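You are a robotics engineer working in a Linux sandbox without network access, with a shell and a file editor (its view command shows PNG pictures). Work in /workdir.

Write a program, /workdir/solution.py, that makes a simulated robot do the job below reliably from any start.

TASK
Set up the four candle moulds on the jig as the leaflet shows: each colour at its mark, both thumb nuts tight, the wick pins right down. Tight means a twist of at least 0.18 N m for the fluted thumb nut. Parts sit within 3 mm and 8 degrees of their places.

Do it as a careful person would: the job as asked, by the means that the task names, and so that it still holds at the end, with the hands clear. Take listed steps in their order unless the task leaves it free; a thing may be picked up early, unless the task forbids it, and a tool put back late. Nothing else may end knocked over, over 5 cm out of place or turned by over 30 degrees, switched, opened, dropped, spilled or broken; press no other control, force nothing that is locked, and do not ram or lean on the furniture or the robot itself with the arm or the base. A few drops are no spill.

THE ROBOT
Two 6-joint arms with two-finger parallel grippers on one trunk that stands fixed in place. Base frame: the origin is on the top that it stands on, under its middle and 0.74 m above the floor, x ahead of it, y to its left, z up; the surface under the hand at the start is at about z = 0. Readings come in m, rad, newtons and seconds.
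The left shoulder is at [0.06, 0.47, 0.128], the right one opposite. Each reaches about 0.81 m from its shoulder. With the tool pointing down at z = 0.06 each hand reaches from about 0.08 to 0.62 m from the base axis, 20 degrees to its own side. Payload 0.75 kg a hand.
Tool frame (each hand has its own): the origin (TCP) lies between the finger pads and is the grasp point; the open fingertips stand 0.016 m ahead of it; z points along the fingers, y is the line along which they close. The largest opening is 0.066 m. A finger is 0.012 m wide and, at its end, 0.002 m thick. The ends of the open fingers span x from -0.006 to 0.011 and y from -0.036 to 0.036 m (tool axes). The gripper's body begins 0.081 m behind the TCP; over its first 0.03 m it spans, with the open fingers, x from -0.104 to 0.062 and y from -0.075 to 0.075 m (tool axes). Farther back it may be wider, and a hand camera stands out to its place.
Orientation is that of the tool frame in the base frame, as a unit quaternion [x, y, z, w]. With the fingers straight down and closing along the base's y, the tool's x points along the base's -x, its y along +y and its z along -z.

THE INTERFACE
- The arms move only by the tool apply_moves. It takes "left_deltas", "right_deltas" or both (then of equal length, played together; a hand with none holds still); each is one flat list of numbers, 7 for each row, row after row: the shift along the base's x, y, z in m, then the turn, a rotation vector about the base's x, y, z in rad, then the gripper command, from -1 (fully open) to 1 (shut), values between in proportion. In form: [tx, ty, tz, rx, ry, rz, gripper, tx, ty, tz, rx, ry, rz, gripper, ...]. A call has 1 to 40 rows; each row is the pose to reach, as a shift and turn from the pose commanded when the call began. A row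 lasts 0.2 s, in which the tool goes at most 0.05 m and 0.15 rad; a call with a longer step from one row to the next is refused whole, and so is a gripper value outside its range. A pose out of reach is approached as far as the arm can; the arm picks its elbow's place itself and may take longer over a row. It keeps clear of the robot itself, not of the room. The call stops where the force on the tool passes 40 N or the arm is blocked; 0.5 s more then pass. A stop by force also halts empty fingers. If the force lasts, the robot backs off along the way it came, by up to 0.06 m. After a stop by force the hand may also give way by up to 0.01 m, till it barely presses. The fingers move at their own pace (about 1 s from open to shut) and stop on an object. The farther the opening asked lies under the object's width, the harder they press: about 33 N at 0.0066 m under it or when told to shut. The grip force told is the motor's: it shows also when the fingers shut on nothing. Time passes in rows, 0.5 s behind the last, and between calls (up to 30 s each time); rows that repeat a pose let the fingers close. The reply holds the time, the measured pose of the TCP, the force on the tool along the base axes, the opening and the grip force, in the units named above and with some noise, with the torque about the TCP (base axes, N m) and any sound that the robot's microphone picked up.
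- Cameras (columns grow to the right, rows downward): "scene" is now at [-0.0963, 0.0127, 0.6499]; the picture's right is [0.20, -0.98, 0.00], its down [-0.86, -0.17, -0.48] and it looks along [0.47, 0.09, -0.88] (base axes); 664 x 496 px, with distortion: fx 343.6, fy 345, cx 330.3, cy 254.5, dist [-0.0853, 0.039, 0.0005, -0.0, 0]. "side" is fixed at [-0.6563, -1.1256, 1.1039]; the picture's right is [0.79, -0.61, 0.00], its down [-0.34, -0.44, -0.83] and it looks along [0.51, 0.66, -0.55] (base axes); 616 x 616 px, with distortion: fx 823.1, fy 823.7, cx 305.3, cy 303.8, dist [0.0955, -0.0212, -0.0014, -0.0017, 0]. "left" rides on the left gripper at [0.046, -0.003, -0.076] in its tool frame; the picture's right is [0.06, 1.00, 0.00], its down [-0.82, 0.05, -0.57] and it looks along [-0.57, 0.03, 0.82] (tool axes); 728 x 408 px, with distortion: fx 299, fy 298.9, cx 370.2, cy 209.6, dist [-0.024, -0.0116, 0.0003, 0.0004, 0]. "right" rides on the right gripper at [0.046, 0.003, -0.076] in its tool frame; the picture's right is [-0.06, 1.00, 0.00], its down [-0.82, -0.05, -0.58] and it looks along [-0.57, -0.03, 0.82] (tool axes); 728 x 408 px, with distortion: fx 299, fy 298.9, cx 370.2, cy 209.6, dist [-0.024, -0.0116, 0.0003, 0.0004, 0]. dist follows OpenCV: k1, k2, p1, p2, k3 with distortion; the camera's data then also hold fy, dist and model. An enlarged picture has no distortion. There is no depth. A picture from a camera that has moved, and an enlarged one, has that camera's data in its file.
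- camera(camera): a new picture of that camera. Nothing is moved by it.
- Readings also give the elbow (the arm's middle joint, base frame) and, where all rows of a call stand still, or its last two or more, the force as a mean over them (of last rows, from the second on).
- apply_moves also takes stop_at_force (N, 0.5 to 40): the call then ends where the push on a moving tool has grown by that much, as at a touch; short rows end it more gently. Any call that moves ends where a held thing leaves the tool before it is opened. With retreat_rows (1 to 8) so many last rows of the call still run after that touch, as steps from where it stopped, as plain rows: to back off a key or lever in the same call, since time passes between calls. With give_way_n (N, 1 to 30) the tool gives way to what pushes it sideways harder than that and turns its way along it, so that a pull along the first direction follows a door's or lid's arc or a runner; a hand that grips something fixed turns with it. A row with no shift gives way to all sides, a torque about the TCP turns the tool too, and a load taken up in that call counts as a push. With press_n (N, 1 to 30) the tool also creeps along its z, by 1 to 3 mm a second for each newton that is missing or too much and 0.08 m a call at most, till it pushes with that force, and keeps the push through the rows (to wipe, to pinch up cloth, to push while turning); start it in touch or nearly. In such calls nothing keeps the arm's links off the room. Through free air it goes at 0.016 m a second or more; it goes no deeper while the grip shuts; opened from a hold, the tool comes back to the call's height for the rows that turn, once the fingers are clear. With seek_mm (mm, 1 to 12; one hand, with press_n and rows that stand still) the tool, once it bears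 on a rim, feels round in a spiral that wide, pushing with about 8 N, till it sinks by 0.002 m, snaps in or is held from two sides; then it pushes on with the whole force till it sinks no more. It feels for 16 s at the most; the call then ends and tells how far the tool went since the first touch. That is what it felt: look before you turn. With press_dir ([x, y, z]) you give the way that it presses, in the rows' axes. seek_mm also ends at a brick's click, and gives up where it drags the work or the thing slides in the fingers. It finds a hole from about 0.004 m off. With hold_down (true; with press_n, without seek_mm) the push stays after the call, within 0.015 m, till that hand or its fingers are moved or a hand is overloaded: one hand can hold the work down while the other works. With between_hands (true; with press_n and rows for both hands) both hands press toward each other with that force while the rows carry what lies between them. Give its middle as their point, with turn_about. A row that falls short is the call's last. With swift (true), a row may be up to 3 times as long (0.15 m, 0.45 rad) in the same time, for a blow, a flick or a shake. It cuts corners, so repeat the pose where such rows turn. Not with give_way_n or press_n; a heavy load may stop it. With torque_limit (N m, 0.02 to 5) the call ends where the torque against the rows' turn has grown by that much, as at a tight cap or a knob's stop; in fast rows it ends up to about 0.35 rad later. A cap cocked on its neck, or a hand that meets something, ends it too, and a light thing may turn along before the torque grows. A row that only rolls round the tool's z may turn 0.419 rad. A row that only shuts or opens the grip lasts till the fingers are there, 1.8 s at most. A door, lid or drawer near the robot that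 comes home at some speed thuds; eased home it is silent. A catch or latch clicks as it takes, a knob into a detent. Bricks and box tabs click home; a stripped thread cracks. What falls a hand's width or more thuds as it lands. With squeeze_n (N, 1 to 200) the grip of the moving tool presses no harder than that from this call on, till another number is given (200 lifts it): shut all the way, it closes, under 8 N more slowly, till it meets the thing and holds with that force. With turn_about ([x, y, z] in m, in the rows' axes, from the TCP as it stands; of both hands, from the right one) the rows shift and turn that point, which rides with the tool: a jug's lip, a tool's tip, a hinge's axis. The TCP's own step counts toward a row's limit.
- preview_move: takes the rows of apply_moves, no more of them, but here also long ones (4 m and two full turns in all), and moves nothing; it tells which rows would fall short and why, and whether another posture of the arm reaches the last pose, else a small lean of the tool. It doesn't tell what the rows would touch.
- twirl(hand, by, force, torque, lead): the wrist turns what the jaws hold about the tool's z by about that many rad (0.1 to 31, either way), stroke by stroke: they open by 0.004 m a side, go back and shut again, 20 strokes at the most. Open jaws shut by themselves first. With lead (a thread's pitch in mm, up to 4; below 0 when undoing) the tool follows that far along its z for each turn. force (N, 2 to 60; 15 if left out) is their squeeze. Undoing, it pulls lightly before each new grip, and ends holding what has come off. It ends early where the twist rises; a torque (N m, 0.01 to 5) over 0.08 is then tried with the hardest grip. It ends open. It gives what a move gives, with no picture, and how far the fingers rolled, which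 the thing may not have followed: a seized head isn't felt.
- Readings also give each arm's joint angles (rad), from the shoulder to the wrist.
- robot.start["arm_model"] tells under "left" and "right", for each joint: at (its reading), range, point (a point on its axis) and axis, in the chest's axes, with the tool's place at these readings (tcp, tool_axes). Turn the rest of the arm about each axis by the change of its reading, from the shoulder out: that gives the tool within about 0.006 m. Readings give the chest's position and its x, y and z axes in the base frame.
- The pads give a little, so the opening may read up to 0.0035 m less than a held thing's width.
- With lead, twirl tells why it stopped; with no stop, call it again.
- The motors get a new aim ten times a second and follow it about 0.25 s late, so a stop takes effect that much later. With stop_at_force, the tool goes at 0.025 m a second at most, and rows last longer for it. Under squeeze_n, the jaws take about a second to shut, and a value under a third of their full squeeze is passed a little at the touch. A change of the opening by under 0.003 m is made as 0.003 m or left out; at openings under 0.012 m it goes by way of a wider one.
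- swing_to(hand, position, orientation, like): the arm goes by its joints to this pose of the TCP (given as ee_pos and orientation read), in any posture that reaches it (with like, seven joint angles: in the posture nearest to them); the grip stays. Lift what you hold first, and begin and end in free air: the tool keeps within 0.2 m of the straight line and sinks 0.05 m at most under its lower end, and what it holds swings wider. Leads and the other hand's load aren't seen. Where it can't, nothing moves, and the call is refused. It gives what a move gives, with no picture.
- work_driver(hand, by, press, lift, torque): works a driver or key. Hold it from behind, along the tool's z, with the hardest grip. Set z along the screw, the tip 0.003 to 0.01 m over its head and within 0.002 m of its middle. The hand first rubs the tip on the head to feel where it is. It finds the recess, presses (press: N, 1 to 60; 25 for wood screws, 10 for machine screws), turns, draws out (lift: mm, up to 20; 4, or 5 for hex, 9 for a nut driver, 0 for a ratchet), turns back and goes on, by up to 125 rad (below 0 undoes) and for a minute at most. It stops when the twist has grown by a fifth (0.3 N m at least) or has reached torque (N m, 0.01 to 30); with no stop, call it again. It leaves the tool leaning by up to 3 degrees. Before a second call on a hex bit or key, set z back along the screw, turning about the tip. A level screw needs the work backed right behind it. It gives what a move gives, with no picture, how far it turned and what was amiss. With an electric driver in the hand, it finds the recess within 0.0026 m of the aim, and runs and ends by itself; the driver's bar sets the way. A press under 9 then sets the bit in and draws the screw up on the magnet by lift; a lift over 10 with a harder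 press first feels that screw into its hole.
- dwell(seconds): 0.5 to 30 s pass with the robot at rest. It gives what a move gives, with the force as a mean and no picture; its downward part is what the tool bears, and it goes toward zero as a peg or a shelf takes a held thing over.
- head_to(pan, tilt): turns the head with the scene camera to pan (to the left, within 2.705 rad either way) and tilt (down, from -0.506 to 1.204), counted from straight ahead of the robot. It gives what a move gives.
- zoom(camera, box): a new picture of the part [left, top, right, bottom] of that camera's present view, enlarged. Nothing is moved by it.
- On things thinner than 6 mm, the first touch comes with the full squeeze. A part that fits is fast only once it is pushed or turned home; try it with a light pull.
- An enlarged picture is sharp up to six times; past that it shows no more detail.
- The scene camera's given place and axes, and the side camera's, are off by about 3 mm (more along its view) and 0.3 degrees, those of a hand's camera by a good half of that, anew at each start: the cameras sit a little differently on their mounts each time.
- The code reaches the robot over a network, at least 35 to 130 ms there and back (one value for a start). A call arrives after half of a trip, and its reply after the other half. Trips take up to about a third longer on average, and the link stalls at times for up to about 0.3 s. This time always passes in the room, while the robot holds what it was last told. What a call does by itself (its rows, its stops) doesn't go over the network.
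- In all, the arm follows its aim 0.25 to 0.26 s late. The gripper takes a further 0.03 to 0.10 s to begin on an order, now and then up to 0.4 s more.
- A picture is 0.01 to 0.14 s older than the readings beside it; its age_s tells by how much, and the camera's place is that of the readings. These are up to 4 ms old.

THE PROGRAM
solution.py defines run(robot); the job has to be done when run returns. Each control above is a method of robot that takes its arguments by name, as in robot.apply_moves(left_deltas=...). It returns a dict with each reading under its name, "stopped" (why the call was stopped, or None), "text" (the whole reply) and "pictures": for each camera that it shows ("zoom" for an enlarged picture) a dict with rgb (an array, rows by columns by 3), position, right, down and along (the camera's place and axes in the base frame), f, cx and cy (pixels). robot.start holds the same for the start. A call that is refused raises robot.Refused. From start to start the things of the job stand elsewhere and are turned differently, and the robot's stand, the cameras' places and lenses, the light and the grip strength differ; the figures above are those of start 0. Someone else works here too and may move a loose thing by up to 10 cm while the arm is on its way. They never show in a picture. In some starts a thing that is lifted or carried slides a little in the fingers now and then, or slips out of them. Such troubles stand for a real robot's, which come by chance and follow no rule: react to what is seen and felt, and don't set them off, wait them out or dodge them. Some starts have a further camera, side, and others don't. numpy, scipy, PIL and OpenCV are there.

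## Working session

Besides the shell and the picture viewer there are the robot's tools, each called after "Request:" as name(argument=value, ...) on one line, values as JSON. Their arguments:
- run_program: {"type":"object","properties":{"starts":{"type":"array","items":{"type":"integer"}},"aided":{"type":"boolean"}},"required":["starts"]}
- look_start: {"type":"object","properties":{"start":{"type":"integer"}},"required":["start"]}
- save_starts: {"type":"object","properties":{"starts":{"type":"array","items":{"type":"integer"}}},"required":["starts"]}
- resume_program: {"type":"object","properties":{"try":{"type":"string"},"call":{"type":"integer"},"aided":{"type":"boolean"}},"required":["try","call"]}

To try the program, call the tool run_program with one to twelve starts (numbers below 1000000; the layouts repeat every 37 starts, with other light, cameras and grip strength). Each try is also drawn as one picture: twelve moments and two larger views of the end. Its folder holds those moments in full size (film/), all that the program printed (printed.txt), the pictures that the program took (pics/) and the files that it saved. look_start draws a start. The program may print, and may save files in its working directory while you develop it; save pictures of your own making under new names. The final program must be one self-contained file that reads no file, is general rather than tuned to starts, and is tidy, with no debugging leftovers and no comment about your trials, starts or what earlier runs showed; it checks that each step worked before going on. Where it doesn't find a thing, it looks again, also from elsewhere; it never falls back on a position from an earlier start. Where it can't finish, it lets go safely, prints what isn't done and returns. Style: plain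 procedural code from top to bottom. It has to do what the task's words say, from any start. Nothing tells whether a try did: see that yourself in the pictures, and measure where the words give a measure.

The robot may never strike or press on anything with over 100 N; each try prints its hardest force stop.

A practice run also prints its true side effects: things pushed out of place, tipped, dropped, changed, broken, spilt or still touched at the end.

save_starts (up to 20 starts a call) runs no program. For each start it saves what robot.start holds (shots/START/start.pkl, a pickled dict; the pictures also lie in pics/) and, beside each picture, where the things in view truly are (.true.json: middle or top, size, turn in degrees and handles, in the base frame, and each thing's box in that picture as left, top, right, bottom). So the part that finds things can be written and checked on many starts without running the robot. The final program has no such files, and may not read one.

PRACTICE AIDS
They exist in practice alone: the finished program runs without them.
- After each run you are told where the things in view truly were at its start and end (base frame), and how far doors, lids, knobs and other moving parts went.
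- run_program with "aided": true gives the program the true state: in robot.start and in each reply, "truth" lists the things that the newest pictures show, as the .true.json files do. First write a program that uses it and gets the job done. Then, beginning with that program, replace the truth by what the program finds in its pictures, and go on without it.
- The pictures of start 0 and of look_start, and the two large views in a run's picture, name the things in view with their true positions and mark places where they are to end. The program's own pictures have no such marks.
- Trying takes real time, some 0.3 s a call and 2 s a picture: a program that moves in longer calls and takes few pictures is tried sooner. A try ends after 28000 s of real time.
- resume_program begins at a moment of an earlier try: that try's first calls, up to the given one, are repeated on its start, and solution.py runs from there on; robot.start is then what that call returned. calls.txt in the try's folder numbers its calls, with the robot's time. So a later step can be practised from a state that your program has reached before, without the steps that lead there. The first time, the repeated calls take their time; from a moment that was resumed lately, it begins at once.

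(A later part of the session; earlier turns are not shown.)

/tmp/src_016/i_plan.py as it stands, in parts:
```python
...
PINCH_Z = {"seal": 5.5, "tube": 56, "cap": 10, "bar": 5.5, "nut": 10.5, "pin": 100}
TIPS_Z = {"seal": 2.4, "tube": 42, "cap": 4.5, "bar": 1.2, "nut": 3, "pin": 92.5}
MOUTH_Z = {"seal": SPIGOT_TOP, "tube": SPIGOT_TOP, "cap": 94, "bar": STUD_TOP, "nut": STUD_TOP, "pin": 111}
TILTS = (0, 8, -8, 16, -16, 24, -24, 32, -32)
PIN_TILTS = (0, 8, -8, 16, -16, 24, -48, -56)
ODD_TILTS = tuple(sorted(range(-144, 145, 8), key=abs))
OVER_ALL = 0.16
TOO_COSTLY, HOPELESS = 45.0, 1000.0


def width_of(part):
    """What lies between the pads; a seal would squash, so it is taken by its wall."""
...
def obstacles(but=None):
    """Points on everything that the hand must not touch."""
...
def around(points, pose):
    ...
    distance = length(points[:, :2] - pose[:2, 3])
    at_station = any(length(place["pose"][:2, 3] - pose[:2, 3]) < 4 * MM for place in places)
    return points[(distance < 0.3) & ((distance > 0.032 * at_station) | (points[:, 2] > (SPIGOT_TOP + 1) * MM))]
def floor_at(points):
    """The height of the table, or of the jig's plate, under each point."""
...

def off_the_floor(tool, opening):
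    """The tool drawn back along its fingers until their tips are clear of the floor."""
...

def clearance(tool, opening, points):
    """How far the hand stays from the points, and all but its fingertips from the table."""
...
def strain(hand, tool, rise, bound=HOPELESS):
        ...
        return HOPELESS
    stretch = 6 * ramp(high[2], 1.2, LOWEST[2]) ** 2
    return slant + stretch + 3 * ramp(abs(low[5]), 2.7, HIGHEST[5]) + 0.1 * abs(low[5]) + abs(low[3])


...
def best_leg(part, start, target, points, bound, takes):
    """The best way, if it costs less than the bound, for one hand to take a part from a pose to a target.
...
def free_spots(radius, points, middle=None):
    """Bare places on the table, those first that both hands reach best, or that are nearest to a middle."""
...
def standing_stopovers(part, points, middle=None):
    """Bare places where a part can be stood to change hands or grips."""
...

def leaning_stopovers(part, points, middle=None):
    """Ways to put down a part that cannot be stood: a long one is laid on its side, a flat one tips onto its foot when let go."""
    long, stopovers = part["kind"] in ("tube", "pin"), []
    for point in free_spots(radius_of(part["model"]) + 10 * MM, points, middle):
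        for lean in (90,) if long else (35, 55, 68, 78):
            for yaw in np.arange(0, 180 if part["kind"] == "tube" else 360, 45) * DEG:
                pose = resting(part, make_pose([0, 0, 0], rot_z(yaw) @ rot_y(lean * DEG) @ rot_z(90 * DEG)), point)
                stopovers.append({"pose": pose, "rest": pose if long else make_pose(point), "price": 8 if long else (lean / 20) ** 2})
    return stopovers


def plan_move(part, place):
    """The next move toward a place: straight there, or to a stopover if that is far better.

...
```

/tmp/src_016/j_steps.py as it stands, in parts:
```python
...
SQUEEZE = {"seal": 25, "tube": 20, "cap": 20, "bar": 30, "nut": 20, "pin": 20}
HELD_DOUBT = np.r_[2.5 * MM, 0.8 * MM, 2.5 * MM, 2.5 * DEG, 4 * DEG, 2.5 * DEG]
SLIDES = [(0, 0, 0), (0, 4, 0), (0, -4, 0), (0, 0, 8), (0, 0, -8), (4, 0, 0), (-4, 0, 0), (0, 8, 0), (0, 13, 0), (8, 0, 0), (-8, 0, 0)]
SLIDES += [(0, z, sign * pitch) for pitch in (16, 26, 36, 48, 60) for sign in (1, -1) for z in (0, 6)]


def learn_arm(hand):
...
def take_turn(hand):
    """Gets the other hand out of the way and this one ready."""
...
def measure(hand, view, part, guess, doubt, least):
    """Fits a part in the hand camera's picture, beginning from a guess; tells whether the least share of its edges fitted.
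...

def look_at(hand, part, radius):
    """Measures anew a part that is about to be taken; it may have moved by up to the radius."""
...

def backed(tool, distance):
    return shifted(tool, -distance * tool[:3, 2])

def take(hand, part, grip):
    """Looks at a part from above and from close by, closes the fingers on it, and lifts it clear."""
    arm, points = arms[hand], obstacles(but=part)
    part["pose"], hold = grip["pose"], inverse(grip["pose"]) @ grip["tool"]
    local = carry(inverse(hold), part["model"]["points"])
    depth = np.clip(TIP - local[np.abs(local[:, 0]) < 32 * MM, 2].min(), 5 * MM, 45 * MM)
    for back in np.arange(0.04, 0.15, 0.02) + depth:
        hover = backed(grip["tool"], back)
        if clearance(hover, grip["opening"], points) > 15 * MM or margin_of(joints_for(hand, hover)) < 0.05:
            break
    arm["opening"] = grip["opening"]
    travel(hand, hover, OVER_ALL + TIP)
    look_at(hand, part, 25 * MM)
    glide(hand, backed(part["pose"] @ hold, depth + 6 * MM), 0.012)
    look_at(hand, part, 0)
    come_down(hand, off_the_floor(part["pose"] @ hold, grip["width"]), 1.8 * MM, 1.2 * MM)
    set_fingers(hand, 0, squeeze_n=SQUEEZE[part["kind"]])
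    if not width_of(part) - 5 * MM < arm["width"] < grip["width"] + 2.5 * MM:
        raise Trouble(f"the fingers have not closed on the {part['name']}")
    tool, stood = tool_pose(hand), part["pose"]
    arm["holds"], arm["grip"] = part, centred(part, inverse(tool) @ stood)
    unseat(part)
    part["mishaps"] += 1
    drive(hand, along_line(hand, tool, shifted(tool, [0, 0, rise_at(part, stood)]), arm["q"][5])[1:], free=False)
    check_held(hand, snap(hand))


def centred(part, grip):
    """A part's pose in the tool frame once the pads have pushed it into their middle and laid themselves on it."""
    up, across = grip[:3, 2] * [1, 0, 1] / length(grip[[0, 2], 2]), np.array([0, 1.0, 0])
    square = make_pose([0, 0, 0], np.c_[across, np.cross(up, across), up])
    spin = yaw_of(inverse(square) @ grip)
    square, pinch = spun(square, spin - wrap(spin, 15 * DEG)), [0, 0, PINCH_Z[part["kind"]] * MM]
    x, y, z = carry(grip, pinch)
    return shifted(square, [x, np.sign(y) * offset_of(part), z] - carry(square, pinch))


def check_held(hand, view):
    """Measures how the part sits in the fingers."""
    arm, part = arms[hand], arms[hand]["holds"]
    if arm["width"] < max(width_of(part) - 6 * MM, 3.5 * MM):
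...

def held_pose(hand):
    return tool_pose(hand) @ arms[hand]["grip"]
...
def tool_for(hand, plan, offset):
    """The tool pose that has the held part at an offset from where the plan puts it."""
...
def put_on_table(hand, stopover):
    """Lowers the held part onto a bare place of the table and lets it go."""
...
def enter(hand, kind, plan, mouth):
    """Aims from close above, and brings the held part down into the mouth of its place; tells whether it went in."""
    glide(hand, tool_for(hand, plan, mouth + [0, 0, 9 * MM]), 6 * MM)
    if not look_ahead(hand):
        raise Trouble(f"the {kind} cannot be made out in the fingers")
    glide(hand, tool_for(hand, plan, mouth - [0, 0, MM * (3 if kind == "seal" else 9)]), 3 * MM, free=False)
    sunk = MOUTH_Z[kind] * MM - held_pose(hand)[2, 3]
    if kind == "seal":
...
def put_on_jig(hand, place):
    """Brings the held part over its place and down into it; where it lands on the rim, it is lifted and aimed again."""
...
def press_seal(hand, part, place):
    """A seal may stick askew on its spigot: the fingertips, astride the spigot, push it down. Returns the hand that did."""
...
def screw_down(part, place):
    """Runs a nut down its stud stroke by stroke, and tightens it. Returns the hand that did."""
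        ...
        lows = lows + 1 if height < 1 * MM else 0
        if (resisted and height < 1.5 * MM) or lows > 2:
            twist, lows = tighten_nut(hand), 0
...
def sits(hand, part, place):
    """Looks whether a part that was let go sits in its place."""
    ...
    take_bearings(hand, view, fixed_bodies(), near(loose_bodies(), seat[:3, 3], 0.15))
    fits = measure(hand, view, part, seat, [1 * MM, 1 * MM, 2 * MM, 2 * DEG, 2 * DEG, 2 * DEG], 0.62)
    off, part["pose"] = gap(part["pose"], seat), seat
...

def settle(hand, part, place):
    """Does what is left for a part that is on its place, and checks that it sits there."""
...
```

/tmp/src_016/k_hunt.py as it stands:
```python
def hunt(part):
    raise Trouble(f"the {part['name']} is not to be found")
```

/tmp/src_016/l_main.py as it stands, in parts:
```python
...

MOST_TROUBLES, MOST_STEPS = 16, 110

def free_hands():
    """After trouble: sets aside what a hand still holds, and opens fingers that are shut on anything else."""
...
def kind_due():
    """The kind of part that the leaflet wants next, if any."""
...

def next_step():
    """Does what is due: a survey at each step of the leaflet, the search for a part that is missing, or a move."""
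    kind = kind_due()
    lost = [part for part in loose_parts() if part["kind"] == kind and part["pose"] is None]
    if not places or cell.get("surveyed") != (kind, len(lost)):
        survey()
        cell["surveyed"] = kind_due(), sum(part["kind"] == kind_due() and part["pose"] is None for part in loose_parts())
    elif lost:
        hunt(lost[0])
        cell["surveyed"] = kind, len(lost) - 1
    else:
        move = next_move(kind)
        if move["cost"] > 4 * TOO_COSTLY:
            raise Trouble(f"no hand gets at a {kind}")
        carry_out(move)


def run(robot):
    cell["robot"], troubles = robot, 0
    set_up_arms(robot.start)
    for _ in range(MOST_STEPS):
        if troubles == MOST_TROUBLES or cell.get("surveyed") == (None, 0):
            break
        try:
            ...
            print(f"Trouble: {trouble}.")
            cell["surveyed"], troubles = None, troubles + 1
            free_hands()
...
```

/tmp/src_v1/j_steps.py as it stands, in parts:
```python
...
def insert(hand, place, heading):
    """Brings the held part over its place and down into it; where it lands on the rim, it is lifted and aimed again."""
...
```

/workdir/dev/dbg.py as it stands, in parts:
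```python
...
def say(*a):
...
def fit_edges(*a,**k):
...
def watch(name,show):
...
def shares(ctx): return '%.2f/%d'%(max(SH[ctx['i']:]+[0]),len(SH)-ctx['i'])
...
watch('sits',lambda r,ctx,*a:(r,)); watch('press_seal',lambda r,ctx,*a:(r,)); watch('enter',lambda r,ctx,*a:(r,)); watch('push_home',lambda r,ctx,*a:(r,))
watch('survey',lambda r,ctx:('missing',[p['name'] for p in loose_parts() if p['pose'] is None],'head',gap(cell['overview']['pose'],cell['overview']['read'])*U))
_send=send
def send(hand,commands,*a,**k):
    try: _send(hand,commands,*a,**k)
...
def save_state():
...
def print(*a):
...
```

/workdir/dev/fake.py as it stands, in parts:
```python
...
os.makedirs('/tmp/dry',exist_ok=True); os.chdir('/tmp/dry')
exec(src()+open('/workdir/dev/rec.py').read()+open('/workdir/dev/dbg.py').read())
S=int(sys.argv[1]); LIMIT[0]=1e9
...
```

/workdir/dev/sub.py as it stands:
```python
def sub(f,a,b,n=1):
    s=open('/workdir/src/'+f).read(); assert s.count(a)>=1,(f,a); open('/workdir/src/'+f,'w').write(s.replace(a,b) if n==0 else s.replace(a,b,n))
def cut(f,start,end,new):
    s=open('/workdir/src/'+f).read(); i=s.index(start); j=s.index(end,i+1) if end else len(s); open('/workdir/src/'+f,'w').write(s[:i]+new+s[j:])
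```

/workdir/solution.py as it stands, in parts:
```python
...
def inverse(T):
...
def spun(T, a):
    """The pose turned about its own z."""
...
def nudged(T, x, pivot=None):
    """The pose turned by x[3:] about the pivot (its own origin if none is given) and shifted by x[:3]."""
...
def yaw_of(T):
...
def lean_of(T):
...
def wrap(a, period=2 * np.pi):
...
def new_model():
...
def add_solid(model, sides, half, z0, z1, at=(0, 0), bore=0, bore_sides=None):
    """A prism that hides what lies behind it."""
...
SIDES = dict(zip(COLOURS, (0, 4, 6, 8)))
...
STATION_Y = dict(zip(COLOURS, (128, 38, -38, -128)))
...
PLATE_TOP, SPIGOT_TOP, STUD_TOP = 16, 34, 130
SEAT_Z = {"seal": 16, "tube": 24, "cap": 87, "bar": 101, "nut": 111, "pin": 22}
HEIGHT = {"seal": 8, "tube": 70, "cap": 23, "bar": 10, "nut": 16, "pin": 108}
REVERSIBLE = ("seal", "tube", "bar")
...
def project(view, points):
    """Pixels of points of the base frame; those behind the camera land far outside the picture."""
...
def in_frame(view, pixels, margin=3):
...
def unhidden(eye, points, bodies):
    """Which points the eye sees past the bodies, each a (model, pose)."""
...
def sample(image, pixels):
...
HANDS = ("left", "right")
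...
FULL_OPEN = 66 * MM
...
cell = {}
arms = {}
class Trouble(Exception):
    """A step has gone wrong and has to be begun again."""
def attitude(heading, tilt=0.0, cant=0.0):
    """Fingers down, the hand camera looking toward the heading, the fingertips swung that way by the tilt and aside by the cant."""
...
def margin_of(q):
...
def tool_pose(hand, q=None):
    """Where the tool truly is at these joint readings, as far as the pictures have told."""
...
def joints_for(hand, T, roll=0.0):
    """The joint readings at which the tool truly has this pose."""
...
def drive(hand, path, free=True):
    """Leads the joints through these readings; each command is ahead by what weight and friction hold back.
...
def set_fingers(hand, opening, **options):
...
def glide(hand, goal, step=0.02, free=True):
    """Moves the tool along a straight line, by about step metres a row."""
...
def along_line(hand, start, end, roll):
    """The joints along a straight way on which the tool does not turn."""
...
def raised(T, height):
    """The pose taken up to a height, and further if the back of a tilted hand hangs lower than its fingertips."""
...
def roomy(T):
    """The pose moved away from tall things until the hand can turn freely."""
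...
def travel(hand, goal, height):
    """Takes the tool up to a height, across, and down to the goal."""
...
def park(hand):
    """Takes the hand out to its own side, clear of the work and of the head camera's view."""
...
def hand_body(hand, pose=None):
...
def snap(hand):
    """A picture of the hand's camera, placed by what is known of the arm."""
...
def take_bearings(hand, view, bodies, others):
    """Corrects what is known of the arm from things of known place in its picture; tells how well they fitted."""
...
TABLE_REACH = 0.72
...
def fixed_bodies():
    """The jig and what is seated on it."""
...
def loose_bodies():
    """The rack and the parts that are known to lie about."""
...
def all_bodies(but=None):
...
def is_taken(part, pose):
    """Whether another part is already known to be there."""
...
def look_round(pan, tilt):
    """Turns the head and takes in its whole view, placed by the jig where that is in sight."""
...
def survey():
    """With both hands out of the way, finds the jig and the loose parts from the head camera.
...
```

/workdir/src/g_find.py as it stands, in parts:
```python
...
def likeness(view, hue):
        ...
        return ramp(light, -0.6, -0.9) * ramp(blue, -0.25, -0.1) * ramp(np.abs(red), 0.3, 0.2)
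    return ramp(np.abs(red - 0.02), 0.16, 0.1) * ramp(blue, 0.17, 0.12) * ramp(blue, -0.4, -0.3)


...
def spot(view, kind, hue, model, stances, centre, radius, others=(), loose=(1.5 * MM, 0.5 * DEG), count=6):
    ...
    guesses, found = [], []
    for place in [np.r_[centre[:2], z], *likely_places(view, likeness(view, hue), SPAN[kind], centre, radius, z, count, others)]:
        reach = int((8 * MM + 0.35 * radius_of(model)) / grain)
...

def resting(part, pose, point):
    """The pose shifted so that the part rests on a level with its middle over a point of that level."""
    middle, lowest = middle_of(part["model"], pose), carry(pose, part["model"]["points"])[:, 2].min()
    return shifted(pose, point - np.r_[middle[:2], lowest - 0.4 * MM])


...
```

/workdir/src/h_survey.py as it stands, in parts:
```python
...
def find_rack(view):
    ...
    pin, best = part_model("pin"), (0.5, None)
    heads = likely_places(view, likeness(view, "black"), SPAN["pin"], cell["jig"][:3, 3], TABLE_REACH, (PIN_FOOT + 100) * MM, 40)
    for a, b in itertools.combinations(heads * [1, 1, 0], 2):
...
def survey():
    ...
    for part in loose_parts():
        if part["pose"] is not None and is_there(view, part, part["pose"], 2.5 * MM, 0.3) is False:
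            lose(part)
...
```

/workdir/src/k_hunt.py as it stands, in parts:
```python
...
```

View /workdir/pics/a.png

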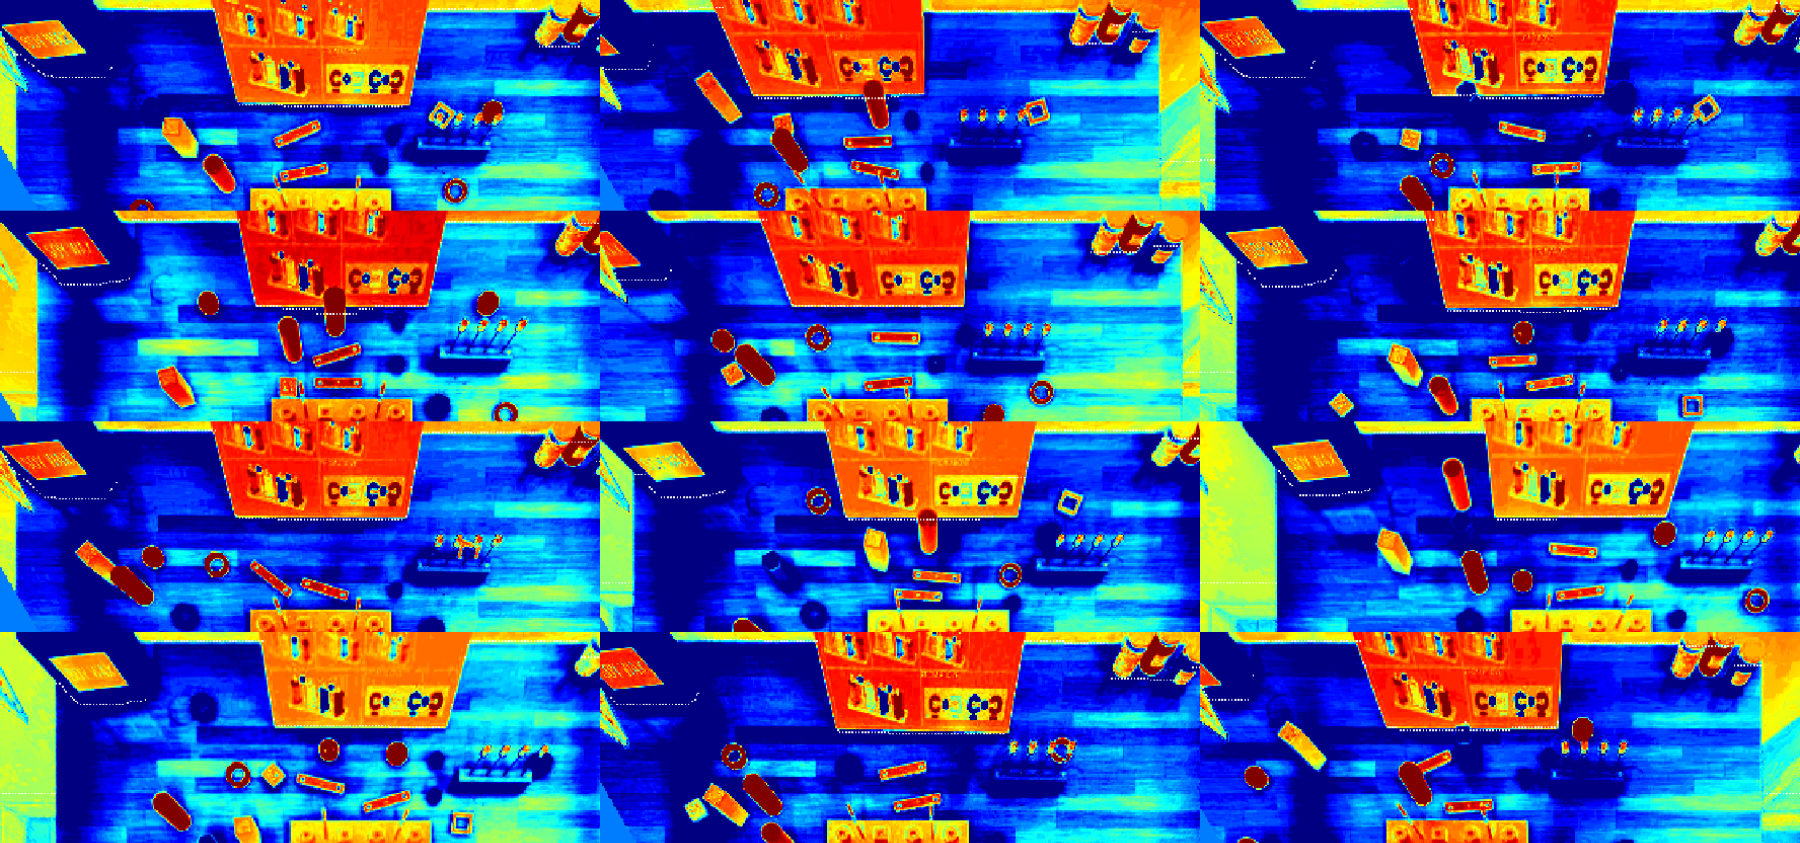

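```bash
cd /workdir/dev; cat > /tmp/ed1.py <<'E'
import sys; sys.path.insert(0,'/workdir/dev')
from sub import *
sub('g_find.py',"ramp(blue, 0.17, 0.12) * ramp(blue, -0.4, -0.3)\n",'''ramp(blue, 0.15, 0.1) * ramp(blue, -0.4, -0.3)


def colour_map(view, hue):
    """Where a picture has a colour, leaving out the dark things that reach in from its border: those are the robot."""
    if "robot" not in view["cache"]:
        dark = (likeness(view, "black") + likeness(view, "iron") > 0.3).astype(np.uint8)
        labels = cv2.connectedComponents(cv2.morphologyEx(dark, cv2.MORPH_CLOSE, np.ones((3, 3))))[1]
        view["cache"]["robot"] = np.isin(labels, np.r_[labels[0], labels[-1], labels[:, 0], labels[:, -1]]) & (labels > 0)
    return likeness(view, hue) * ~(view["cache"]["robot"] & (hue in ("black", "iron")))
''')
sub('g_find.py',"likely_places(view, likeness(view, hue), SPAN[kind]","likely_places(view, colour_map(view, hue), SPAN[kind]")
sub('h_survey.py','likely_places(view, likeness(view, "black")','likely_places(view, colour_map(view, "black")')
sub('h_survey.py','''        if part["pose"] is not None and is_there(view, part, part["pose"], 2.5 * MM, 0.3) is False:''','''        if part["pose"] is not None and (part["mishaps"] > 1 or is_there(view, part, part["pose"], 2.5 * MM, 0.3) is False):''')
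# planner
sub('i_plan.py','TIPS_Z = {"seal": 2.4,','TIPS_Z = {"seal": 2.0,')
sub('i_plan.py','PIN_TILTS = (0, 8, -8, 16, -16, 24, -48, -56)','PIN_TILTS = (0, 8, -8, 16, 24, -48, -56)')
sub('i_plan.py','TOO_COSTLY, HOPELESS = 45.0, 1000.0\n','TOO_COSTLY, HOPELESS = 45.0, 1000.0\n\nfailed_grips = []\n')
sub('i_plan.py','at_station = any(','at_station = stands(pose) and any(')
cut('i_plan.py','def off_the_floor','def clearance','''def fingertips(tool, opening):
    return carry(tool, [[x * MM, side * (opening / 2 + 2 * MM), TIP] for x in (-4, 8.5) for side in (-1, 1)])


def off_the_floor(tool, opening):
    """The tool drawn back along its fingers until their tips are clear of the floor."""
    tips = fingertips(tool, opening)
    lack = max((floor_at(tips) + 1.0 * MM - tips[:, 2]).max(), 0)
    return shifted(tool, tool[:3, 2] * lack / tool[2, 2])


''')
sub('i_plan.py','''    stretch = 6 * ramp(high[2], 1.2, LOWEST[2]) ** 2
    return slant + stretch + 3 * ramp(abs(low[5]), 2.7, HIGHEST[5]) + 0.1 * abs(low[5]) + abs(low[3])
''','''    elbow = 6 * ramp(high[2], 1.2, LOWEST[2]) ** 2 + 6 * ramp(max(low[2], high[2]), 2.55, HIGHEST[2]) ** 2
    failures = sum(other == hand and length(gap(tool, failed) / [0.02, 0.02, 0.02, 0.3, 0.3, 0.3]) < 1 for other, failed in failed_grips)
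    return slant + elbow + 3 * ramp(abs(low[5]), 2.7, HIGHEST[5]) + 0.1 * abs(low[5]) + abs(low[3]) + 12 * failures
''')
cut('i_plan.py','def leaning_stopovers','def plan_move','''def leaning_stopovers(part, points, middle=None):
    """Ways to put down a part that cannot be stood: when let go, a long one sinks onto its side and a flat one onto its foot."""
    long, stopovers = part["kind"] in ("tube", "pin"), []
    for point in free_spots(radius_of(part["model"]) + 10 * MM, points, middle):
        for yaw in np.arange(0, 360, 45) * DEG:
            leans = (90, 70, 55) if long else (0, 35, 55, 68, 78)
            poses = [resting(part, make_pose([0, 0, 0], rot_z(yaw) @ rot_y(lean * DEG) @ rot_z(90 * DEG)), point) for lean in leans]
            stopovers += [{"pose": pose, "rest": poses[0] if long else make_pose(point), "price": 8 * long + ((lean - leans[0]) / 20) ** 2}
                          for lean, pose in zip(leans, poses) if lean]
    return stopovers


''')
open('/workdir/src/i_plan.py','a').write('''def clearing_move(kind):
    """A move that takes another part from beside one that no hand gets at."""
    best = {"cost": HOPELESS}
    known = [part for part in loose_parts() if part["pose"] is not None]
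    for other in known:
        middle, points, takes = middle_of(*body_of(other)), obstacles(), {}
        if any(part is not other and part["kind"] == kind and near([body_of(part)], middle, 0.07) for part in known):
            for stopover in standing_stopovers(other, points):
                leg = best_leg(other, other["pose"], stopover, obstacles(but=other), HOPELESS, takes)
                best = min(best, dict(leg, cost=leg["cost"] + 20 * other["stopovers"]), key=lambda move: move["cost"])
    return best


''')
E
python3 /tmp/ed1.py; tail -c 900 ../src/i_plan.py | head -5; tail -c 300 ../src/g_find.py | cat -A | tail -4; sed -n '/^def next_move/,$p' ../src/i_plan.py | sed -n 18,26p
```

```text
if part["colour"] == place["colour"] and best["cost"] > 4:
                        best = min(best, plan_move(part, place), key=lambda move: move["cost"])
    return best


    feet = grid[(np.cumsum(mask, 0) == 1) & (mask > 0)][::2]$
    return np.vstack([feet + [0.15 * z, 0, z] for z in np.arange(0.0, 0.26, 0.015)])$
$
$
                for part in choice:
                    if part["colour"] == place["colour"] and best["cost"] > 4:
                        best = min(best, plan_move(part, place), key=lambda move: move["cost"])
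    return best


def clearing_move(kind):
    """A move that takes another part from beside one that no hand gets at."""
    best = {"cost": HOPELESS}
```

```bash
cd /workdir/dev; cat > /tmp/ed2.py <<'E'
import sys; sys.path.insert(0,'/workdir/dev')
from sub import *
f='j_steps.py'
sub(f,"for z in (0, 6)]\n","for z in (0, 6)]\nPIN_SWINGS = [(0, 0, pitch) for pitch in np.arange(-9, 9.1, 1.5)]\n")
cut(f,'def look_at','def backed','''def lowest_of(part, pose):
    return carry(pose, part["model"]["points"])[:, 2].min()


def look_at(hand, part, radius):
    """Measures anew a part that is about to be taken; it may have moved by up to the radius."""
    view, middle, pose = snap(hand), middle_of(*body_of(part)), part["pose"]
    rests = lowest_of(part, pose) - floor_at(middle) < 1.5 * MM
    level = lean_of(pose) < 1.5 * DEG and (rests or part["kind"] == "pin")
    lean = (0.2 if level else 3) * DEG
    doubt, guesses = [3 * MM, 3 * MM, (0.3 if level or rests else 1.5) * MM, lean, lean, 4 * DEG], [pose]
    if radius:
        stances = [make_pose([0, 0, 0], rot_z(yaw)) @ pose for yaw in np.array([0, 9, -9] if period_of(part) or not level else [0]) * DEG]
        found = spot_part(view, part, stances, middle, radius, near(all_bodies(part), middle, 0.1) + [hand_body(hand)],
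                          loose=(4 * MM, 1.5 * DEG + lean), count=4)
        guesses = [fit for score, fit in found if score > 0.2 and length(middle_of(part["model"], fit) - middle) < radius][:2] + guesses
    if not any(measure(hand, view, part, guess, doubt, 0.6 if radius and level else 0.5) for guess in guesses):
        part["mishaps"] += 1
        lose(part)
        raise Trouble(f"the {part['name']} is not where it was")


def come_down(hand, goal, side, height, hop=10 * MM):
    """Glides down to a pose, and again from a little above until the tool is near enough; tells how far off it has stayed."""
    for attempt in range(4):
        if attempt:
            glide(hand, shifted(goal, -hop * goal[:3, 2]))
        glide(hand, goal, 6 * MM)
        off = gap(goal, tool_pose(hand))
        if length(off[:2]) < side and abs(off[2]) < height:
            break
    return length(off[:3])


''')
cut(f,'def take(hand','def held_pose','''def take(hand, part, grip):
    """Looks at a part from above and from close by, closes the fingers on it, and lifts it clear.

    Tells whether it did: a part that is found to have moved needs another plan first.
    """
    arm, points = arms[hand], obstacles(but=part)
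    part["pose"], hold = grip["pose"], inverse(grip["pose"]) @ grip["tool"]
    local = carry(inverse(hold), part["model"]["points"])
    depth = np.clip(TIP - local[np.abs(local[:, 0]) < 32 * MM, 2].min(), 5 * MM, 45 * MM)
    for back in np.arange(0.04, 0.15, 0.02) + depth:
        hover = backed(grip["tool"], back)
        if clearance(hover, grip["opening"], points) > 15 * MM or margin_of(joints_for(hand, hover)) < 0.05:
            break
    arm["opening"] = grip["opening"]
    travel(hand, hover, OVER_ALL + TIP)
    look_at(hand, part, 25 * MM)
    moved = gap(part["pose"] @ hold, grip["tool"])
    if length(moved[:3]) > 7 * MM or length(moved[3:]) > 12 * DEG:
        return False
    glide(hand, backed(part["pose"] @ hold, depth + 6 * MM), 0.012)
    look_at(hand, part, 0)
    part["mishaps"] += 1
    if come_down(hand, off_the_floor(part["pose"] @ hold, grip["width"]), 1.8 * MM, 1.2 * MM) > 5 * MM:
        raise Trouble(f"the {hand} hand does not get down to the {part['name']}")
    set_fingers(hand, 0, squeeze_n=SQUEEZE[part["kind"]])
    if not width_of(part) - 5 * MM < arm["width"] < grip["width"] + 2.5 * MM:
        raise Trouble(f"the fingers have not closed on the {part['name']}")
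    tool, stood = tool_pose(hand), part["pose"]
    arm["holds"], arm["grip"], part["mishaps"] = part, centred(part, inverse(tool) @ stood, arm["width"]), 2
    lose(part)
    drive(hand, along_line(hand, tool, shifted(tool, [0, 0, rise_at(part, stood)]), arm["q"][5])[1:], free=False)
    check_held(hand, snap(hand))
    return True


def centred(part, grip, width):
    """A part's pose in the tool frame once the pads, at this width, have pushed it into their middle and laid themselves on it."""
    up, across = grip[:3, 2] * [1, 0, 1] / length(grip[[0, 2], 2]), np.array([0, 1.0, 0])
    square = make_pose([0, 0, 0], np.c_[across, np.cross(up, across), up])
    spin, on_flats = yaw_of(inverse(square) @ grip), SIDES.get(part["colour"]) and width < width_of(part) + 1 * MM
    square, pinch = spun(square, spin - wrap(spin, period_of(part) if on_flats else 15 * DEG)), [0, 0, PINCH_Z[part["kind"]] * MM]
    x, y, z = carry(grip, pinch)
    return shifted(square, [x, np.sign(y) * offset_of(part), z] - carry(square, pinch))


def fit_held(hand, views, others, slides, doubt, reaches, enough):
    """Fits the held part after each of these slides (mm, degrees), until enough of its edges fit; tells whether it was made out."""
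    arm, part, best = arms[hand], arms[hand]["holds"], (-np.inf, 0, None)
    pinch = carry(arm["grip"], [0, 0, PINCH_Z[part["kind"]] * MM]) * [1, 0, 1]
    for x, z, pitch in slides:
        guess = nudged(arm["grip"], np.array([x * MM, 0, z * MM, 0, pitch * DEG, 0]), pinch)
        motion, share, _ = fit_edges(views, [(part["model"], guess)], doubt, others, pinch, reaches)
        score = sum(evidence(view, (part["model"], motion @ guess), others) for view in views) * (1 - abs(pitch) / 150)
        best = max(best, (score, share, motion @ guess), key=lambda fit: (fit[1] > 0.5, fit[0]))
        if best[1] > enough:
            break
    if best[1] > 0.5:
        arm["grip"] = best[2]
    return best[1] > 0.5


def check_held(hand, view):
    """Measures how the part sits in the fingers; how a pin leans is told by an enlarged picture of its point."""
    arm, part, tool = arms[hand], arms[hand]["holds"], tool_pose(hand)
    part["last seen"] = tool[:3, 3]
    if arm["width"] < max(width_of(part) - 6 * MM, 3.5 * MM):
        arm["holds"] = None
        raise Trouble(f"the {part['name']} has slipped out of the fingers")
    view, others = dict(view, pose=arm["eye"]), [hand_body(hand, np.eye(4))]
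    if held_pose(hand)[2, 3] < STUD_TOP * MM:
        others += [(model, inverse(tool) @ pose) for model, pose in near(fixed_bodies(), held_pose(hand)[:3, 3], 0.01)]
    seen = fit_held(hand, [view], others, SLIDES, HELD_DOUBT, (12, 8, 6, 4, 3, 2, 2), 0.7)
    for _ in range(3 if part["kind"] == "pin" else 0):
        point = arm["grip"][:3, 3]
        if unhidden(view["pose"][:3, 3], point[None], others).all() and in_frame(view, project(view, point)):
            seen |= fit_held(hand, [view, close_up(hand, view, point, 25 * MM)], others, PIN_SWINGS, HELD_DOUBT / 2, (8, 5, 3, 2), 1)
        if length(arm["grip"][:3, 3] - point) < 12 * MM:
            break
    return seen


''')
sub(f,'''    glide(hand, tool_for(hand, plan, mouth - [0, 0, MM * (3 if kind == "seal" else 9)]), 3 * MM, free=False)
''','''    finger_room = fingertips(tool_for(hand, plan, [0, 0, 0]), arms[hand]["width"])[:, 2].min() - plan["pose"][2, 3]
    depth = max(3 * MM, finger_room + 0.6 * MM) if kind == "seal" else 9 * MM
    glide(hand, tool_for(hand, plan, mouth - [0, 0, depth]), 3 * MM, free=False)
''')
sub(f,'''    """Aims from close above, and brings the held part down into the mouth of its place; tells whether it went in."""
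''','''    """Aims from close above, and brings the held part down into the mouth of its place; tells whether it went in.

    A seal goes only as far as the finger inside it lets it.
    """
''')
sub(f,'(resisted and height < 1.5 * MM)','(resisted and height < 3.2 * MM)')
sub(f,'[1 * MM, 1 * MM, 2 * MM, 2 * DEG, 2 * DEG, 2 * DEG], 0.62)','[1 * MM, 1 * MM, 2 * MM, 2 * DEG, 2 * DEG, 2 * DEG], 0.45 if part["kind"] == "pin" else 0.62)')
cut(f,'def settle',None,'''def count_as_seated(part, place):
    part["pose"] = like(part, place["pose"], part["pose"])
    part["seat"], place["part"], part["mishaps"] = place, part, 0


def settle(hand, part, place):
    """Does what is left for a part that is on its place, and checks that it sits there."""
    if part["kind"] == "seal":
        hand = press_seal(hand, part, place)
    if part["kind"] == "nut":
        hand = screw_down(part, place)
    if not sits(hand, part, place):
        raise Trouble(f"the {place['name']} does not sit in its place")
    count_as_seated(part, place)


def carry_out(move):
    """Makes a move; where it fails, its grip is avoided from then on."""
    hand, part, target = move["hand"], move["part"], move["to"]
    take_turn(hand)
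    try:
        if not take(hand, part, move["take"]):
            return
        if "kind" in target:
            put_on_jig(hand, target)
            settle(hand, part, target)
        else:
            put_on_table(hand, target)
    except Trouble:
        failed_grips.append((hand, move["take"]["tool"]))
        raise


''')
sub(f,'def lowest_of(part, pose):\n    return carry(pose, part["model"]["points"])[:, 2].min()\n\n\n','')
sub('g_find.py','def resting(part','def lowest_of(part, pose):\n    return carry(pose, part["model"]["points"])[:, 2].min() - 0.4 * MM\n\n\ndef resting(part')
sub('g_find.py','''    middle, lowest = middle_of(part["model"], pose), carry(pose, part["model"]["points"])[:, 2].min()
    return shifted(pose, point - np.r_[middle[:2], lowest - 0.4 * MM])
''','''    return shifted(pose, point - np.r_[middle_of(part["model"], pose)[:2], lowest_of(part, pose)])
''')
open('/workdir/src/k_hunt.py','w').write('''# ---------------------------------------------------------------- the hunt for a part that may lie anyhow

SEARCH_STEPS = {"seal": (15, 20, 15), "tube": (15, 10, 20), "cap": (15, 20, 20), "bar": (22.5, 30, 8), "nut": (15, 20, 30), "pin": (15, 5, 30)}
LOOKOUT_Z = 0.19


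def marks_model():
    model = new_model()
    for y in STATION_Y.values():
        add_solid(model, 4, (7, 18), PLATE_TOP - 2, PLATE_TOP + 2, (-38.1, y))
    return model


def lookalike_bodies(part):
    """The known things that could be taken for a part by their colour."""
    akin = [other for other in parts if other["seat"] and (other["colour"] or other["kind"]) == (part["colour"] or part["kind"])]
    return loose_bodies() + [body_of(other) for other in akin] + [(marks_model(), cell["jig"])]


def look_down_on(point, eyes):
    """Takes a picture of a point with a hand's camera, past other things and from another side than the eyes have it."""
    bodies, best = near(all_bodies(), point, 0.15), (HOPELESS, None, None)
    around_it = point + np.array([[0, 0, 6], [18, 0, 6], [-18, 0, 6], [0, 18, 6], [0, -18, 6]]) * MM
    for hand, heading, tilt in itertools.product(HANDS, np.arange(0, 360, 30) * DEG, np.array([0, 16, 32, -16, -32]) * DEG):
        R = attitude(heading, tilt)
        eye, ray = R @ arms[hand]["eye"][:3, 3], R @ rot_y(-25 * DEG)[:, 2]
        height = raised(make_pose([0, 0, 0], R), LOOKOUT_Z)[2, 3] + eye[2]
        tool = make_pose(point + ray * (height - point[2]) / ray[2] - eye, R)
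        cost = strain(hand, tool, 0) + length(roomy(tool)[:3, 3] - tool[:3, 3]) / MM + 5 * length(tool[:3, 3] - tool_pose(hand)[:3, 3])
        cost += sum(10 * ramp(ray @ (point - other) / length(point - other), np.cos(45 * DEG), 1) for other in eyes)
        if cost < best[0]:
            best = min(best, (cost + 15 * np.mean(~unhidden(tool[:3, 3] + eye, around_it, bodies)), hand, tool), key=lambda way: way[0])
    _, hand, tool = best
    if hand is None:
        return None
    take_turn(hand)
    arms[hand]["opening"] = FULL_OPEN
    travel(hand, tool, LOOKOUT_Z)
    view = dict(snap(hand), hand=hand)
    take_bearings(hand, view, fixed_bodies(), loose_bodies())
    return view


def all_turns(part):
    """All the ways that a part can be turned, in steps that the fitting bridges."""
    lean_step, yaw_step, spin_step = np.array(SEARCH_STEPS[part["kind"]]) * DEG
    spins = turned_stances(np.eye(4), period_of(part), spin_step)
    return [stance @ spin for lean in np.arange(0, (91 if part["kind"] in REVERSIBLE else 181) * DEG, lean_step)
            for stance in turned_stances(make_pose([0, 0, 0], rot_y(lean)), 2 * np.pi, yaw_step / max(np.sin(lean), 1e-3)) for spin in spins]


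def crossing(eyes, points):
    """Where the rays from the eyes through the points come nearest to each other."""
    across = [1.001 * np.eye(3) - np.outer(p - eye, p - eye) / length(p - eye) ** 2 for eye, p in zip(eyes, points)]
    return np.linalg.solve(sum(across), sum(A @ p for A, p in zip(across, points)))


def fit_anyhow(part, views, point):
    """The pose that fits the pictures best for a part that has the middle of its colour near a point, and how well it does."""
    model, hue, others = part["model"], part["hue"], near(all_bodies(), point, 0.15)
    heart = np.array([0, 0, PINCH_Z["pin"] if part["kind"] == "pin" else HEIGHT[part["kind"]] / 2]) * MM
    extent, slack = length(model["points"] - heart).max(), 10 * MM + SPAN[part["kind"]] / 4
    grain, guesses, best = max(0.7 * MM, extent / 60), [], (-np.inf, 0, None)
    patches = [patch_of(view, point, extent + slack + 6 * grain, grain) for view in views]
    for turn in all_turns(part):
        pose = shifted(turn, point - carry(turn, heart))
        slid = [slid_onto(patch, hue, model, pose, point[2], int(slack / grain)) for patch in patches]
        middle = crossing([view["pose"][:3, 3] for view in views], [carry(fit, heart) for _, fit in slid])
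        guesses.append((sum(score for score, _ in slid), shifted(pose, middle - point)))
    patches = [patch_of(view, point, extent + slack, grain / 2) for view in views]
    for _, pose in sorted(guesses, key=lambda guess: -guess[0])[:24]:
        pose = fit_edges(patches, [(model, pose)], [4 * MM] * 3 + [10 * DEG] * 3, others, carry(pose, heart), (10, 8, 6, 4, 3, 3))[0] @ pose
        fits = [fit_edges([patch], [(model, pose)], [1.5 * MM] * 3 + [DEG] * 3, others, carry(pose, heart), (4, 2, 2)) for patch in patches]
        colour = np.mean([max(colour_match(patch, hue, model, fit[0] @ pose, others), 0) for patch, fit in zip(patches, fits)]) ** 0.5
        score = sum(evidence(patch, (model, fit[0] @ pose), others) for patch, fit in zip(patches, fits)) * colour
        best = max(best, (score, np.mean([fit[1] for fit in fits]) * colour, pose), key=lambda fit: fit[0])
    return best[1:]


def laid(part, pose):
    """A fitted pose the right way up, and put onto the floor where it all but lies there."""
    pose = flipped(part, pose) if part["kind"] in REVERSIBLE and pose[2, 2] < 0 else pose
    middle = middle_of(part["model"], pose)
    floor = np.r_[middle[:2], floor_at(middle)]
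    if lean_of(pose) < 4 * DEG and abs(pose[2, 3] - floor[2]) < 3 * MM:
        return make_pose(floor, rot_z(yaw_of(pose)))
    return resting(part, pose, floor) if lowest_of(part, pose) - floor[2] < 2.5 * MM else pose


def examine(part, eye, point):
    """Looks from two sides at what lies on the ray from an eye to a point; tells the part's pose if it is that."""
    ray = point + np.outer(np.arange(0, 0.15, 3 * MM), (eye - point) / (eye - point)[2])
    ray, eyes, views = ray[unhidden(eye, ray, all_bodies()) | (ray[:, 2] > 0.14)], [eye], []
    point = ray[0]
    while len(views) < 2:
        view = look_down_on(point, eyes)
        if view is None:
            return None
        if not views:
            blur = 0.3 * SPAN[part["kind"]] * view["f"][0] / length(point - view["pose"][:3, 3])
            colour = cv2.GaussianBlur(colour_map(view, part["hue"]) * (1 - covered(view, lookalike_bodies(part), 4)), (0, 0), blur)
            point = ray[(sample(colour, project(view, ray)[None])[0] * (1 - ray[:, 2]) - 0.1 * ray[:, 2]).argmax()]
        views.append(close_up(view["hand"], view, point, HEIGHT["pin"] * MM if part["kind"] == "pin" else radius_of(part["model"]) + 0.025))
        eyes.append(view["pose"][:3, 3])
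    score, pose = fit_anyhow(part, views, point)
    return laid(part, pose) if score > 0.35 and not is_taken(part, pose) else None


def outlooks(part):
    """Views in which to look for a part: the head's, a hand's of where it was last and of the jig's far side, the head's to both sides."""
    last = [] if part["last seen"] is None else [part["last seen"] * [1, 1, 0]]
    ahead = np.arctan2(cell["jig"][1, 3], 0.75)
    for where in [ahead, *last, *carry(cell["jig"], [[0.08, 0.1, 0], [0.08, -0.1, 0], [0.19, -0.3, 0]]), ahead + 0.9, ahead - 0.9]:
        for hand in () if np.ndim(where) else HANDS:
            park(hand)
        view = look_down_on(where, [cell["plain"]["pose"][:3, 3]]) if np.ndim(where) else look_round(where, 1.0)
        if view is not None:
            yield view


def find_anyhow(part):
    """Examines the patches of a part's colour that no known thing accounts for, until one is the part."""
    examined = []
    for view in outlooks(part):
        for point in likely_places(view, colour_map(view, part["hue"]), SPAN[part["kind"]], cell["jig"][:3, 3], TABLE_REACH,
                                   5 * MM, 2, lookalike_bodies(part)):
            if all(length(point - other) > 0.025 for other in examined):
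                examined.append(point)
                pose = examine(part, view["pose"][:3, 3], point)
                if pose is not None:
                    return pose
    raise Trouble(f"the {part['name']} is not to be found")


def hunt(part):
    """Finds a part that is missing. If it is on its place it stays there; a nut is screwed on, and a seal is pressed once more."""
    part["hunts"] += 1
    part["pose"], part["mishaps"] = find_anyhow(part), 1
    for place in places:
        off = gap(part["pose"], like(part, place["pose"], part["pose"]))
        if place["part"] is None and (place["kind"], place["colour"]) == (part["kind"], part["colour"]) and length(off[:2]) < 3 * MM:
            threaded = off[2] < (MOUTH_Z[part["kind"]] - SEAT_Z[part["kind"]]) * MM and length(off[3:]) < 12 * DEG
            if abs(off[2]) < 2 * MM and length(off[3:]) < 5 * DEG and part["kind"] != "nut":
                count_as_seated(part, place)
            elif threaded and (part["kind"] == "nut" or part["kind"] == "seal" and part["hunts"] % 2):
                part["mishaps"] = 2
                settle(HANDS[int(place["pose"][1, 3] < 0)], part, place)


''')
f='l_main.py'
cut(f,'def next_step','def run(','''def next_step():
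    """Does what is due: a survey at each step of the leaflet and after trouble, the hunt for a missing part, or a move."""
    kind = kind_due()
    if not places or cell["surveyed"] != [kind]:
        survey()
        cell["surveyed"] = [kind_due()]
        return
    due = [part for part in loose_parts() if part["kind"] == kind]
    lost = [part for part in due if part["pose"] is None and (part["hunts"] < 3 or all(other["pose"] is None for other in due))]
    if lost:
        hunt(min(lost, key=lambda part: part["hunts"]))
        return
    for plan in (next_move, clearing_move):
        move = plan(kind)
        if move["cost"] < 4 * TOO_COSTLY:
            carry_out(move)
            return
    for part in due:
        part["mishaps"] = 2
    raise Trouble(f"no hand gets at a {kind}")


''')
sub(f,'cell["robot"], troubles = robot, 0','cell["robot"], cell["surveyed"], troubles = robot, [], 0')
sub(f,'cell.get("surveyed") == (None, 0)','cell["surveyed"] == [None]')
sub(f,'cell["surveyed"], troubles = None, troubles + 1','cell["surveyed"], troubles = [], troubles + 1')
E
python3 /tmp/ed2.py; python3 build.py all rec.py dbg.py; wc ../solution.py; python3 -m pyflakes ../solution.py 2>&1 | head
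```

```text
  2310  15100 114841 ../solution.py
python3.13: No module named pyflakes
```

```bash
cd /workdir/dev; cat > /tmp/ed3.py <<'E'
import sys; sys.path.insert(0,'/workdir/dev')
from sub import *
sub('l_main.py','if troubles == MOST_TROUBLES or cell["surveyed"] == [None]:','if cell["surveyed"] == [None] or troubles == MOST_TROUBLES or any(part["hunts"] > MOST_HUNTS for part in parts):')
sub('l_main.py','MOST_TROUBLES, MOST_STEPS = 16, 110','MOST_TROUBLES, MOST_HUNTS, MOST_STEPS = 20, 6, 150')
sub('k_hunt.py','if all(length(point - other) > 0.025 for other in examined):','if len(examined) < 7 and all(length(point - other) > 0.025 for other in examined):')
s=open('/workdir/dev/dbg.py').read()
s=s.replace(""",'head',gap(cell['overview']['pose'],cell['overview']['read'])*U))""","))")
s=s.replace("_send=send\n",'''def desc(part,T): return (None,) if T is None else (middle_of(part['model'],T)*1000,'lean',float(lean_of(T)/DEG),'low',float(lowest_of(part,T)*1000))
def s_any(r,ctx,part,views,point):
    pickle.dump(dict(kind=part['kind'],colour=part['colour'],point=point,res=r,views=[dict({k:x for k,x in v.items() if k not in('rgb','cache')},jpg=cv2.imencode('.jpg',v['rgb'][:,:,::-1].astype(np.uint8),[cv2.IMWRITE_JPEG_QUALITY,95])[1]) for v in views]),open('any_%d.pkl'%cell['robot'].n,'wb')); save_state()
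    return part['name'],float(r[0]),'point',point*1000,*desc(part,r[1])
watch('fit_anyhow',s_any); watch('examine',lambda r,ctx,part,eye,point:(part['name'],point*1000,*desc(part,r)))
watch('look_down_on',lambda r,ctx,point,eyes:(point*1000,None if r is None else (r['hand'],r['pose'][:3,3]*1000)))
watch('hunt',lambda r,ctx,part:(part['name'],bool(part['seat']),*desc(part,part['pose'])))
watch('fit_held',lambda r,ctx,hand,views,*a:(len(views),r,shares(ctx),gap(arms[hand]['grip'],ctx[hand][1])*U))
_close_up=close_up
def close_up(camera,view,point,radius):
    v=_close_up(camera,view,point,radius); v['n']=cell['robot'].n; return v
DROP=[None]; _drive=drive; _travel=travel; INTRAVEL=[False]
def travel(hand,*a):
    INTRAVEL[0]=True
    try: _travel(hand,*a)
    finally: INTRAVEL[0]=False
def drive(hand,path,*a,**k):
    if DROP[0] is not None and INTRAVEL[0] and arms[hand]['holds'] and len(path)>6:
        z=np.array([tool_pose(hand,q)[2,3] for q in path]); i0=int(np.argmax(z>min(0.17,z.max()-0.005))); i=i0+int(DROP[0]*(len(path)-1-i0)); DROP[0]=None
        _drive(hand,path[:i+1]); arms[hand]['opening']=min(arms[hand]['width']+0.015,0.066); part=arms[hand]['holds']; arms[hand]['holds']=None
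        _drive(hand,path[i:i+3]); part['last seen']=tool_pose(hand)[:3,3]; say('DROPPED',part['name'],part['last seen']*1000,cell['robot'].last.get('heard'))
        raise Trouble('injected drop of the '+part['name'])
    _drive(hand,path,*a,**k)
_send=send
''')
open('/workdir/dev/dbg.py','w').write(s)
E
python3 /tmp/ed3.py
cat > e10.py <<'E'
COUNT=1
def cycle(part,rng,drop):
    """drop the part, find it and stand it on the table (a pin: into a spigot)"""
    place=[p for p in places if (p['kind'],p['colour'])==(part['kind'],part['colour']) and p['part'] is None]; place=place[rng.integers(len(place))]
    troubles=0; dropped=not drop
    for step in range(12):
        try:
            if part['pose'] is None: hunt(part); continue
            if part['seat'] or (dropped and part['mishaps']==0 and stands(part['pose']) and part['kind']!='pin' and step): return 'ok'
            if not dropped:
                move=plan_move(part,place); DROP[0]=rng.random()
            elif part['kind']=='pin': move=plan_move(part,place)
            else:
                S=standing_stopovers(part,obstacles(but=part))[:3]; move=min((plan_move(part,s) for s in S),key=lambda m:m['cost'])
            if move['cost']>180: say('NO PLAN',*desc(part,part['pose'])); return 'no plan'
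            carry_out(move)
        except (Trouble,cell['robot'].Refused) as t:
            if 'injected' in str(t): dropped=True
            else: troubles+=1; print(t)
            DROP[0]=None; free_hands(); survey()
            if troubles>2 or 'not to be found' in str(t): return 'failed'
    return 'too long'
def body(robot):
    set_up_arms(robot.start); survey(); rng=np.random.default_rng(int(abs(cell['jig'][1,3])*1e6)); res=[]
    for p in loose_parts():
        if p['pose'] is not None and not stands(p['pose']): res.append((p['name'],'lying',cycle(p,rng,False)))
    for kind in rng.permutation(list(SEAT_Z))[:COUNT]:
        P=[p for p in loose_parts() if p['kind']==kind and p['pose'] is not None]
        if P: p=P[rng.integers(len(P))]; res.append((p['name'],cycle(p,rng,True))); say('RESULT',res[-1])
    builtins.print(res)
    for h in HANDS: park(h)
E
python3 build.py all rec.py dbg.py e10.py
```

```text
(no output)
```

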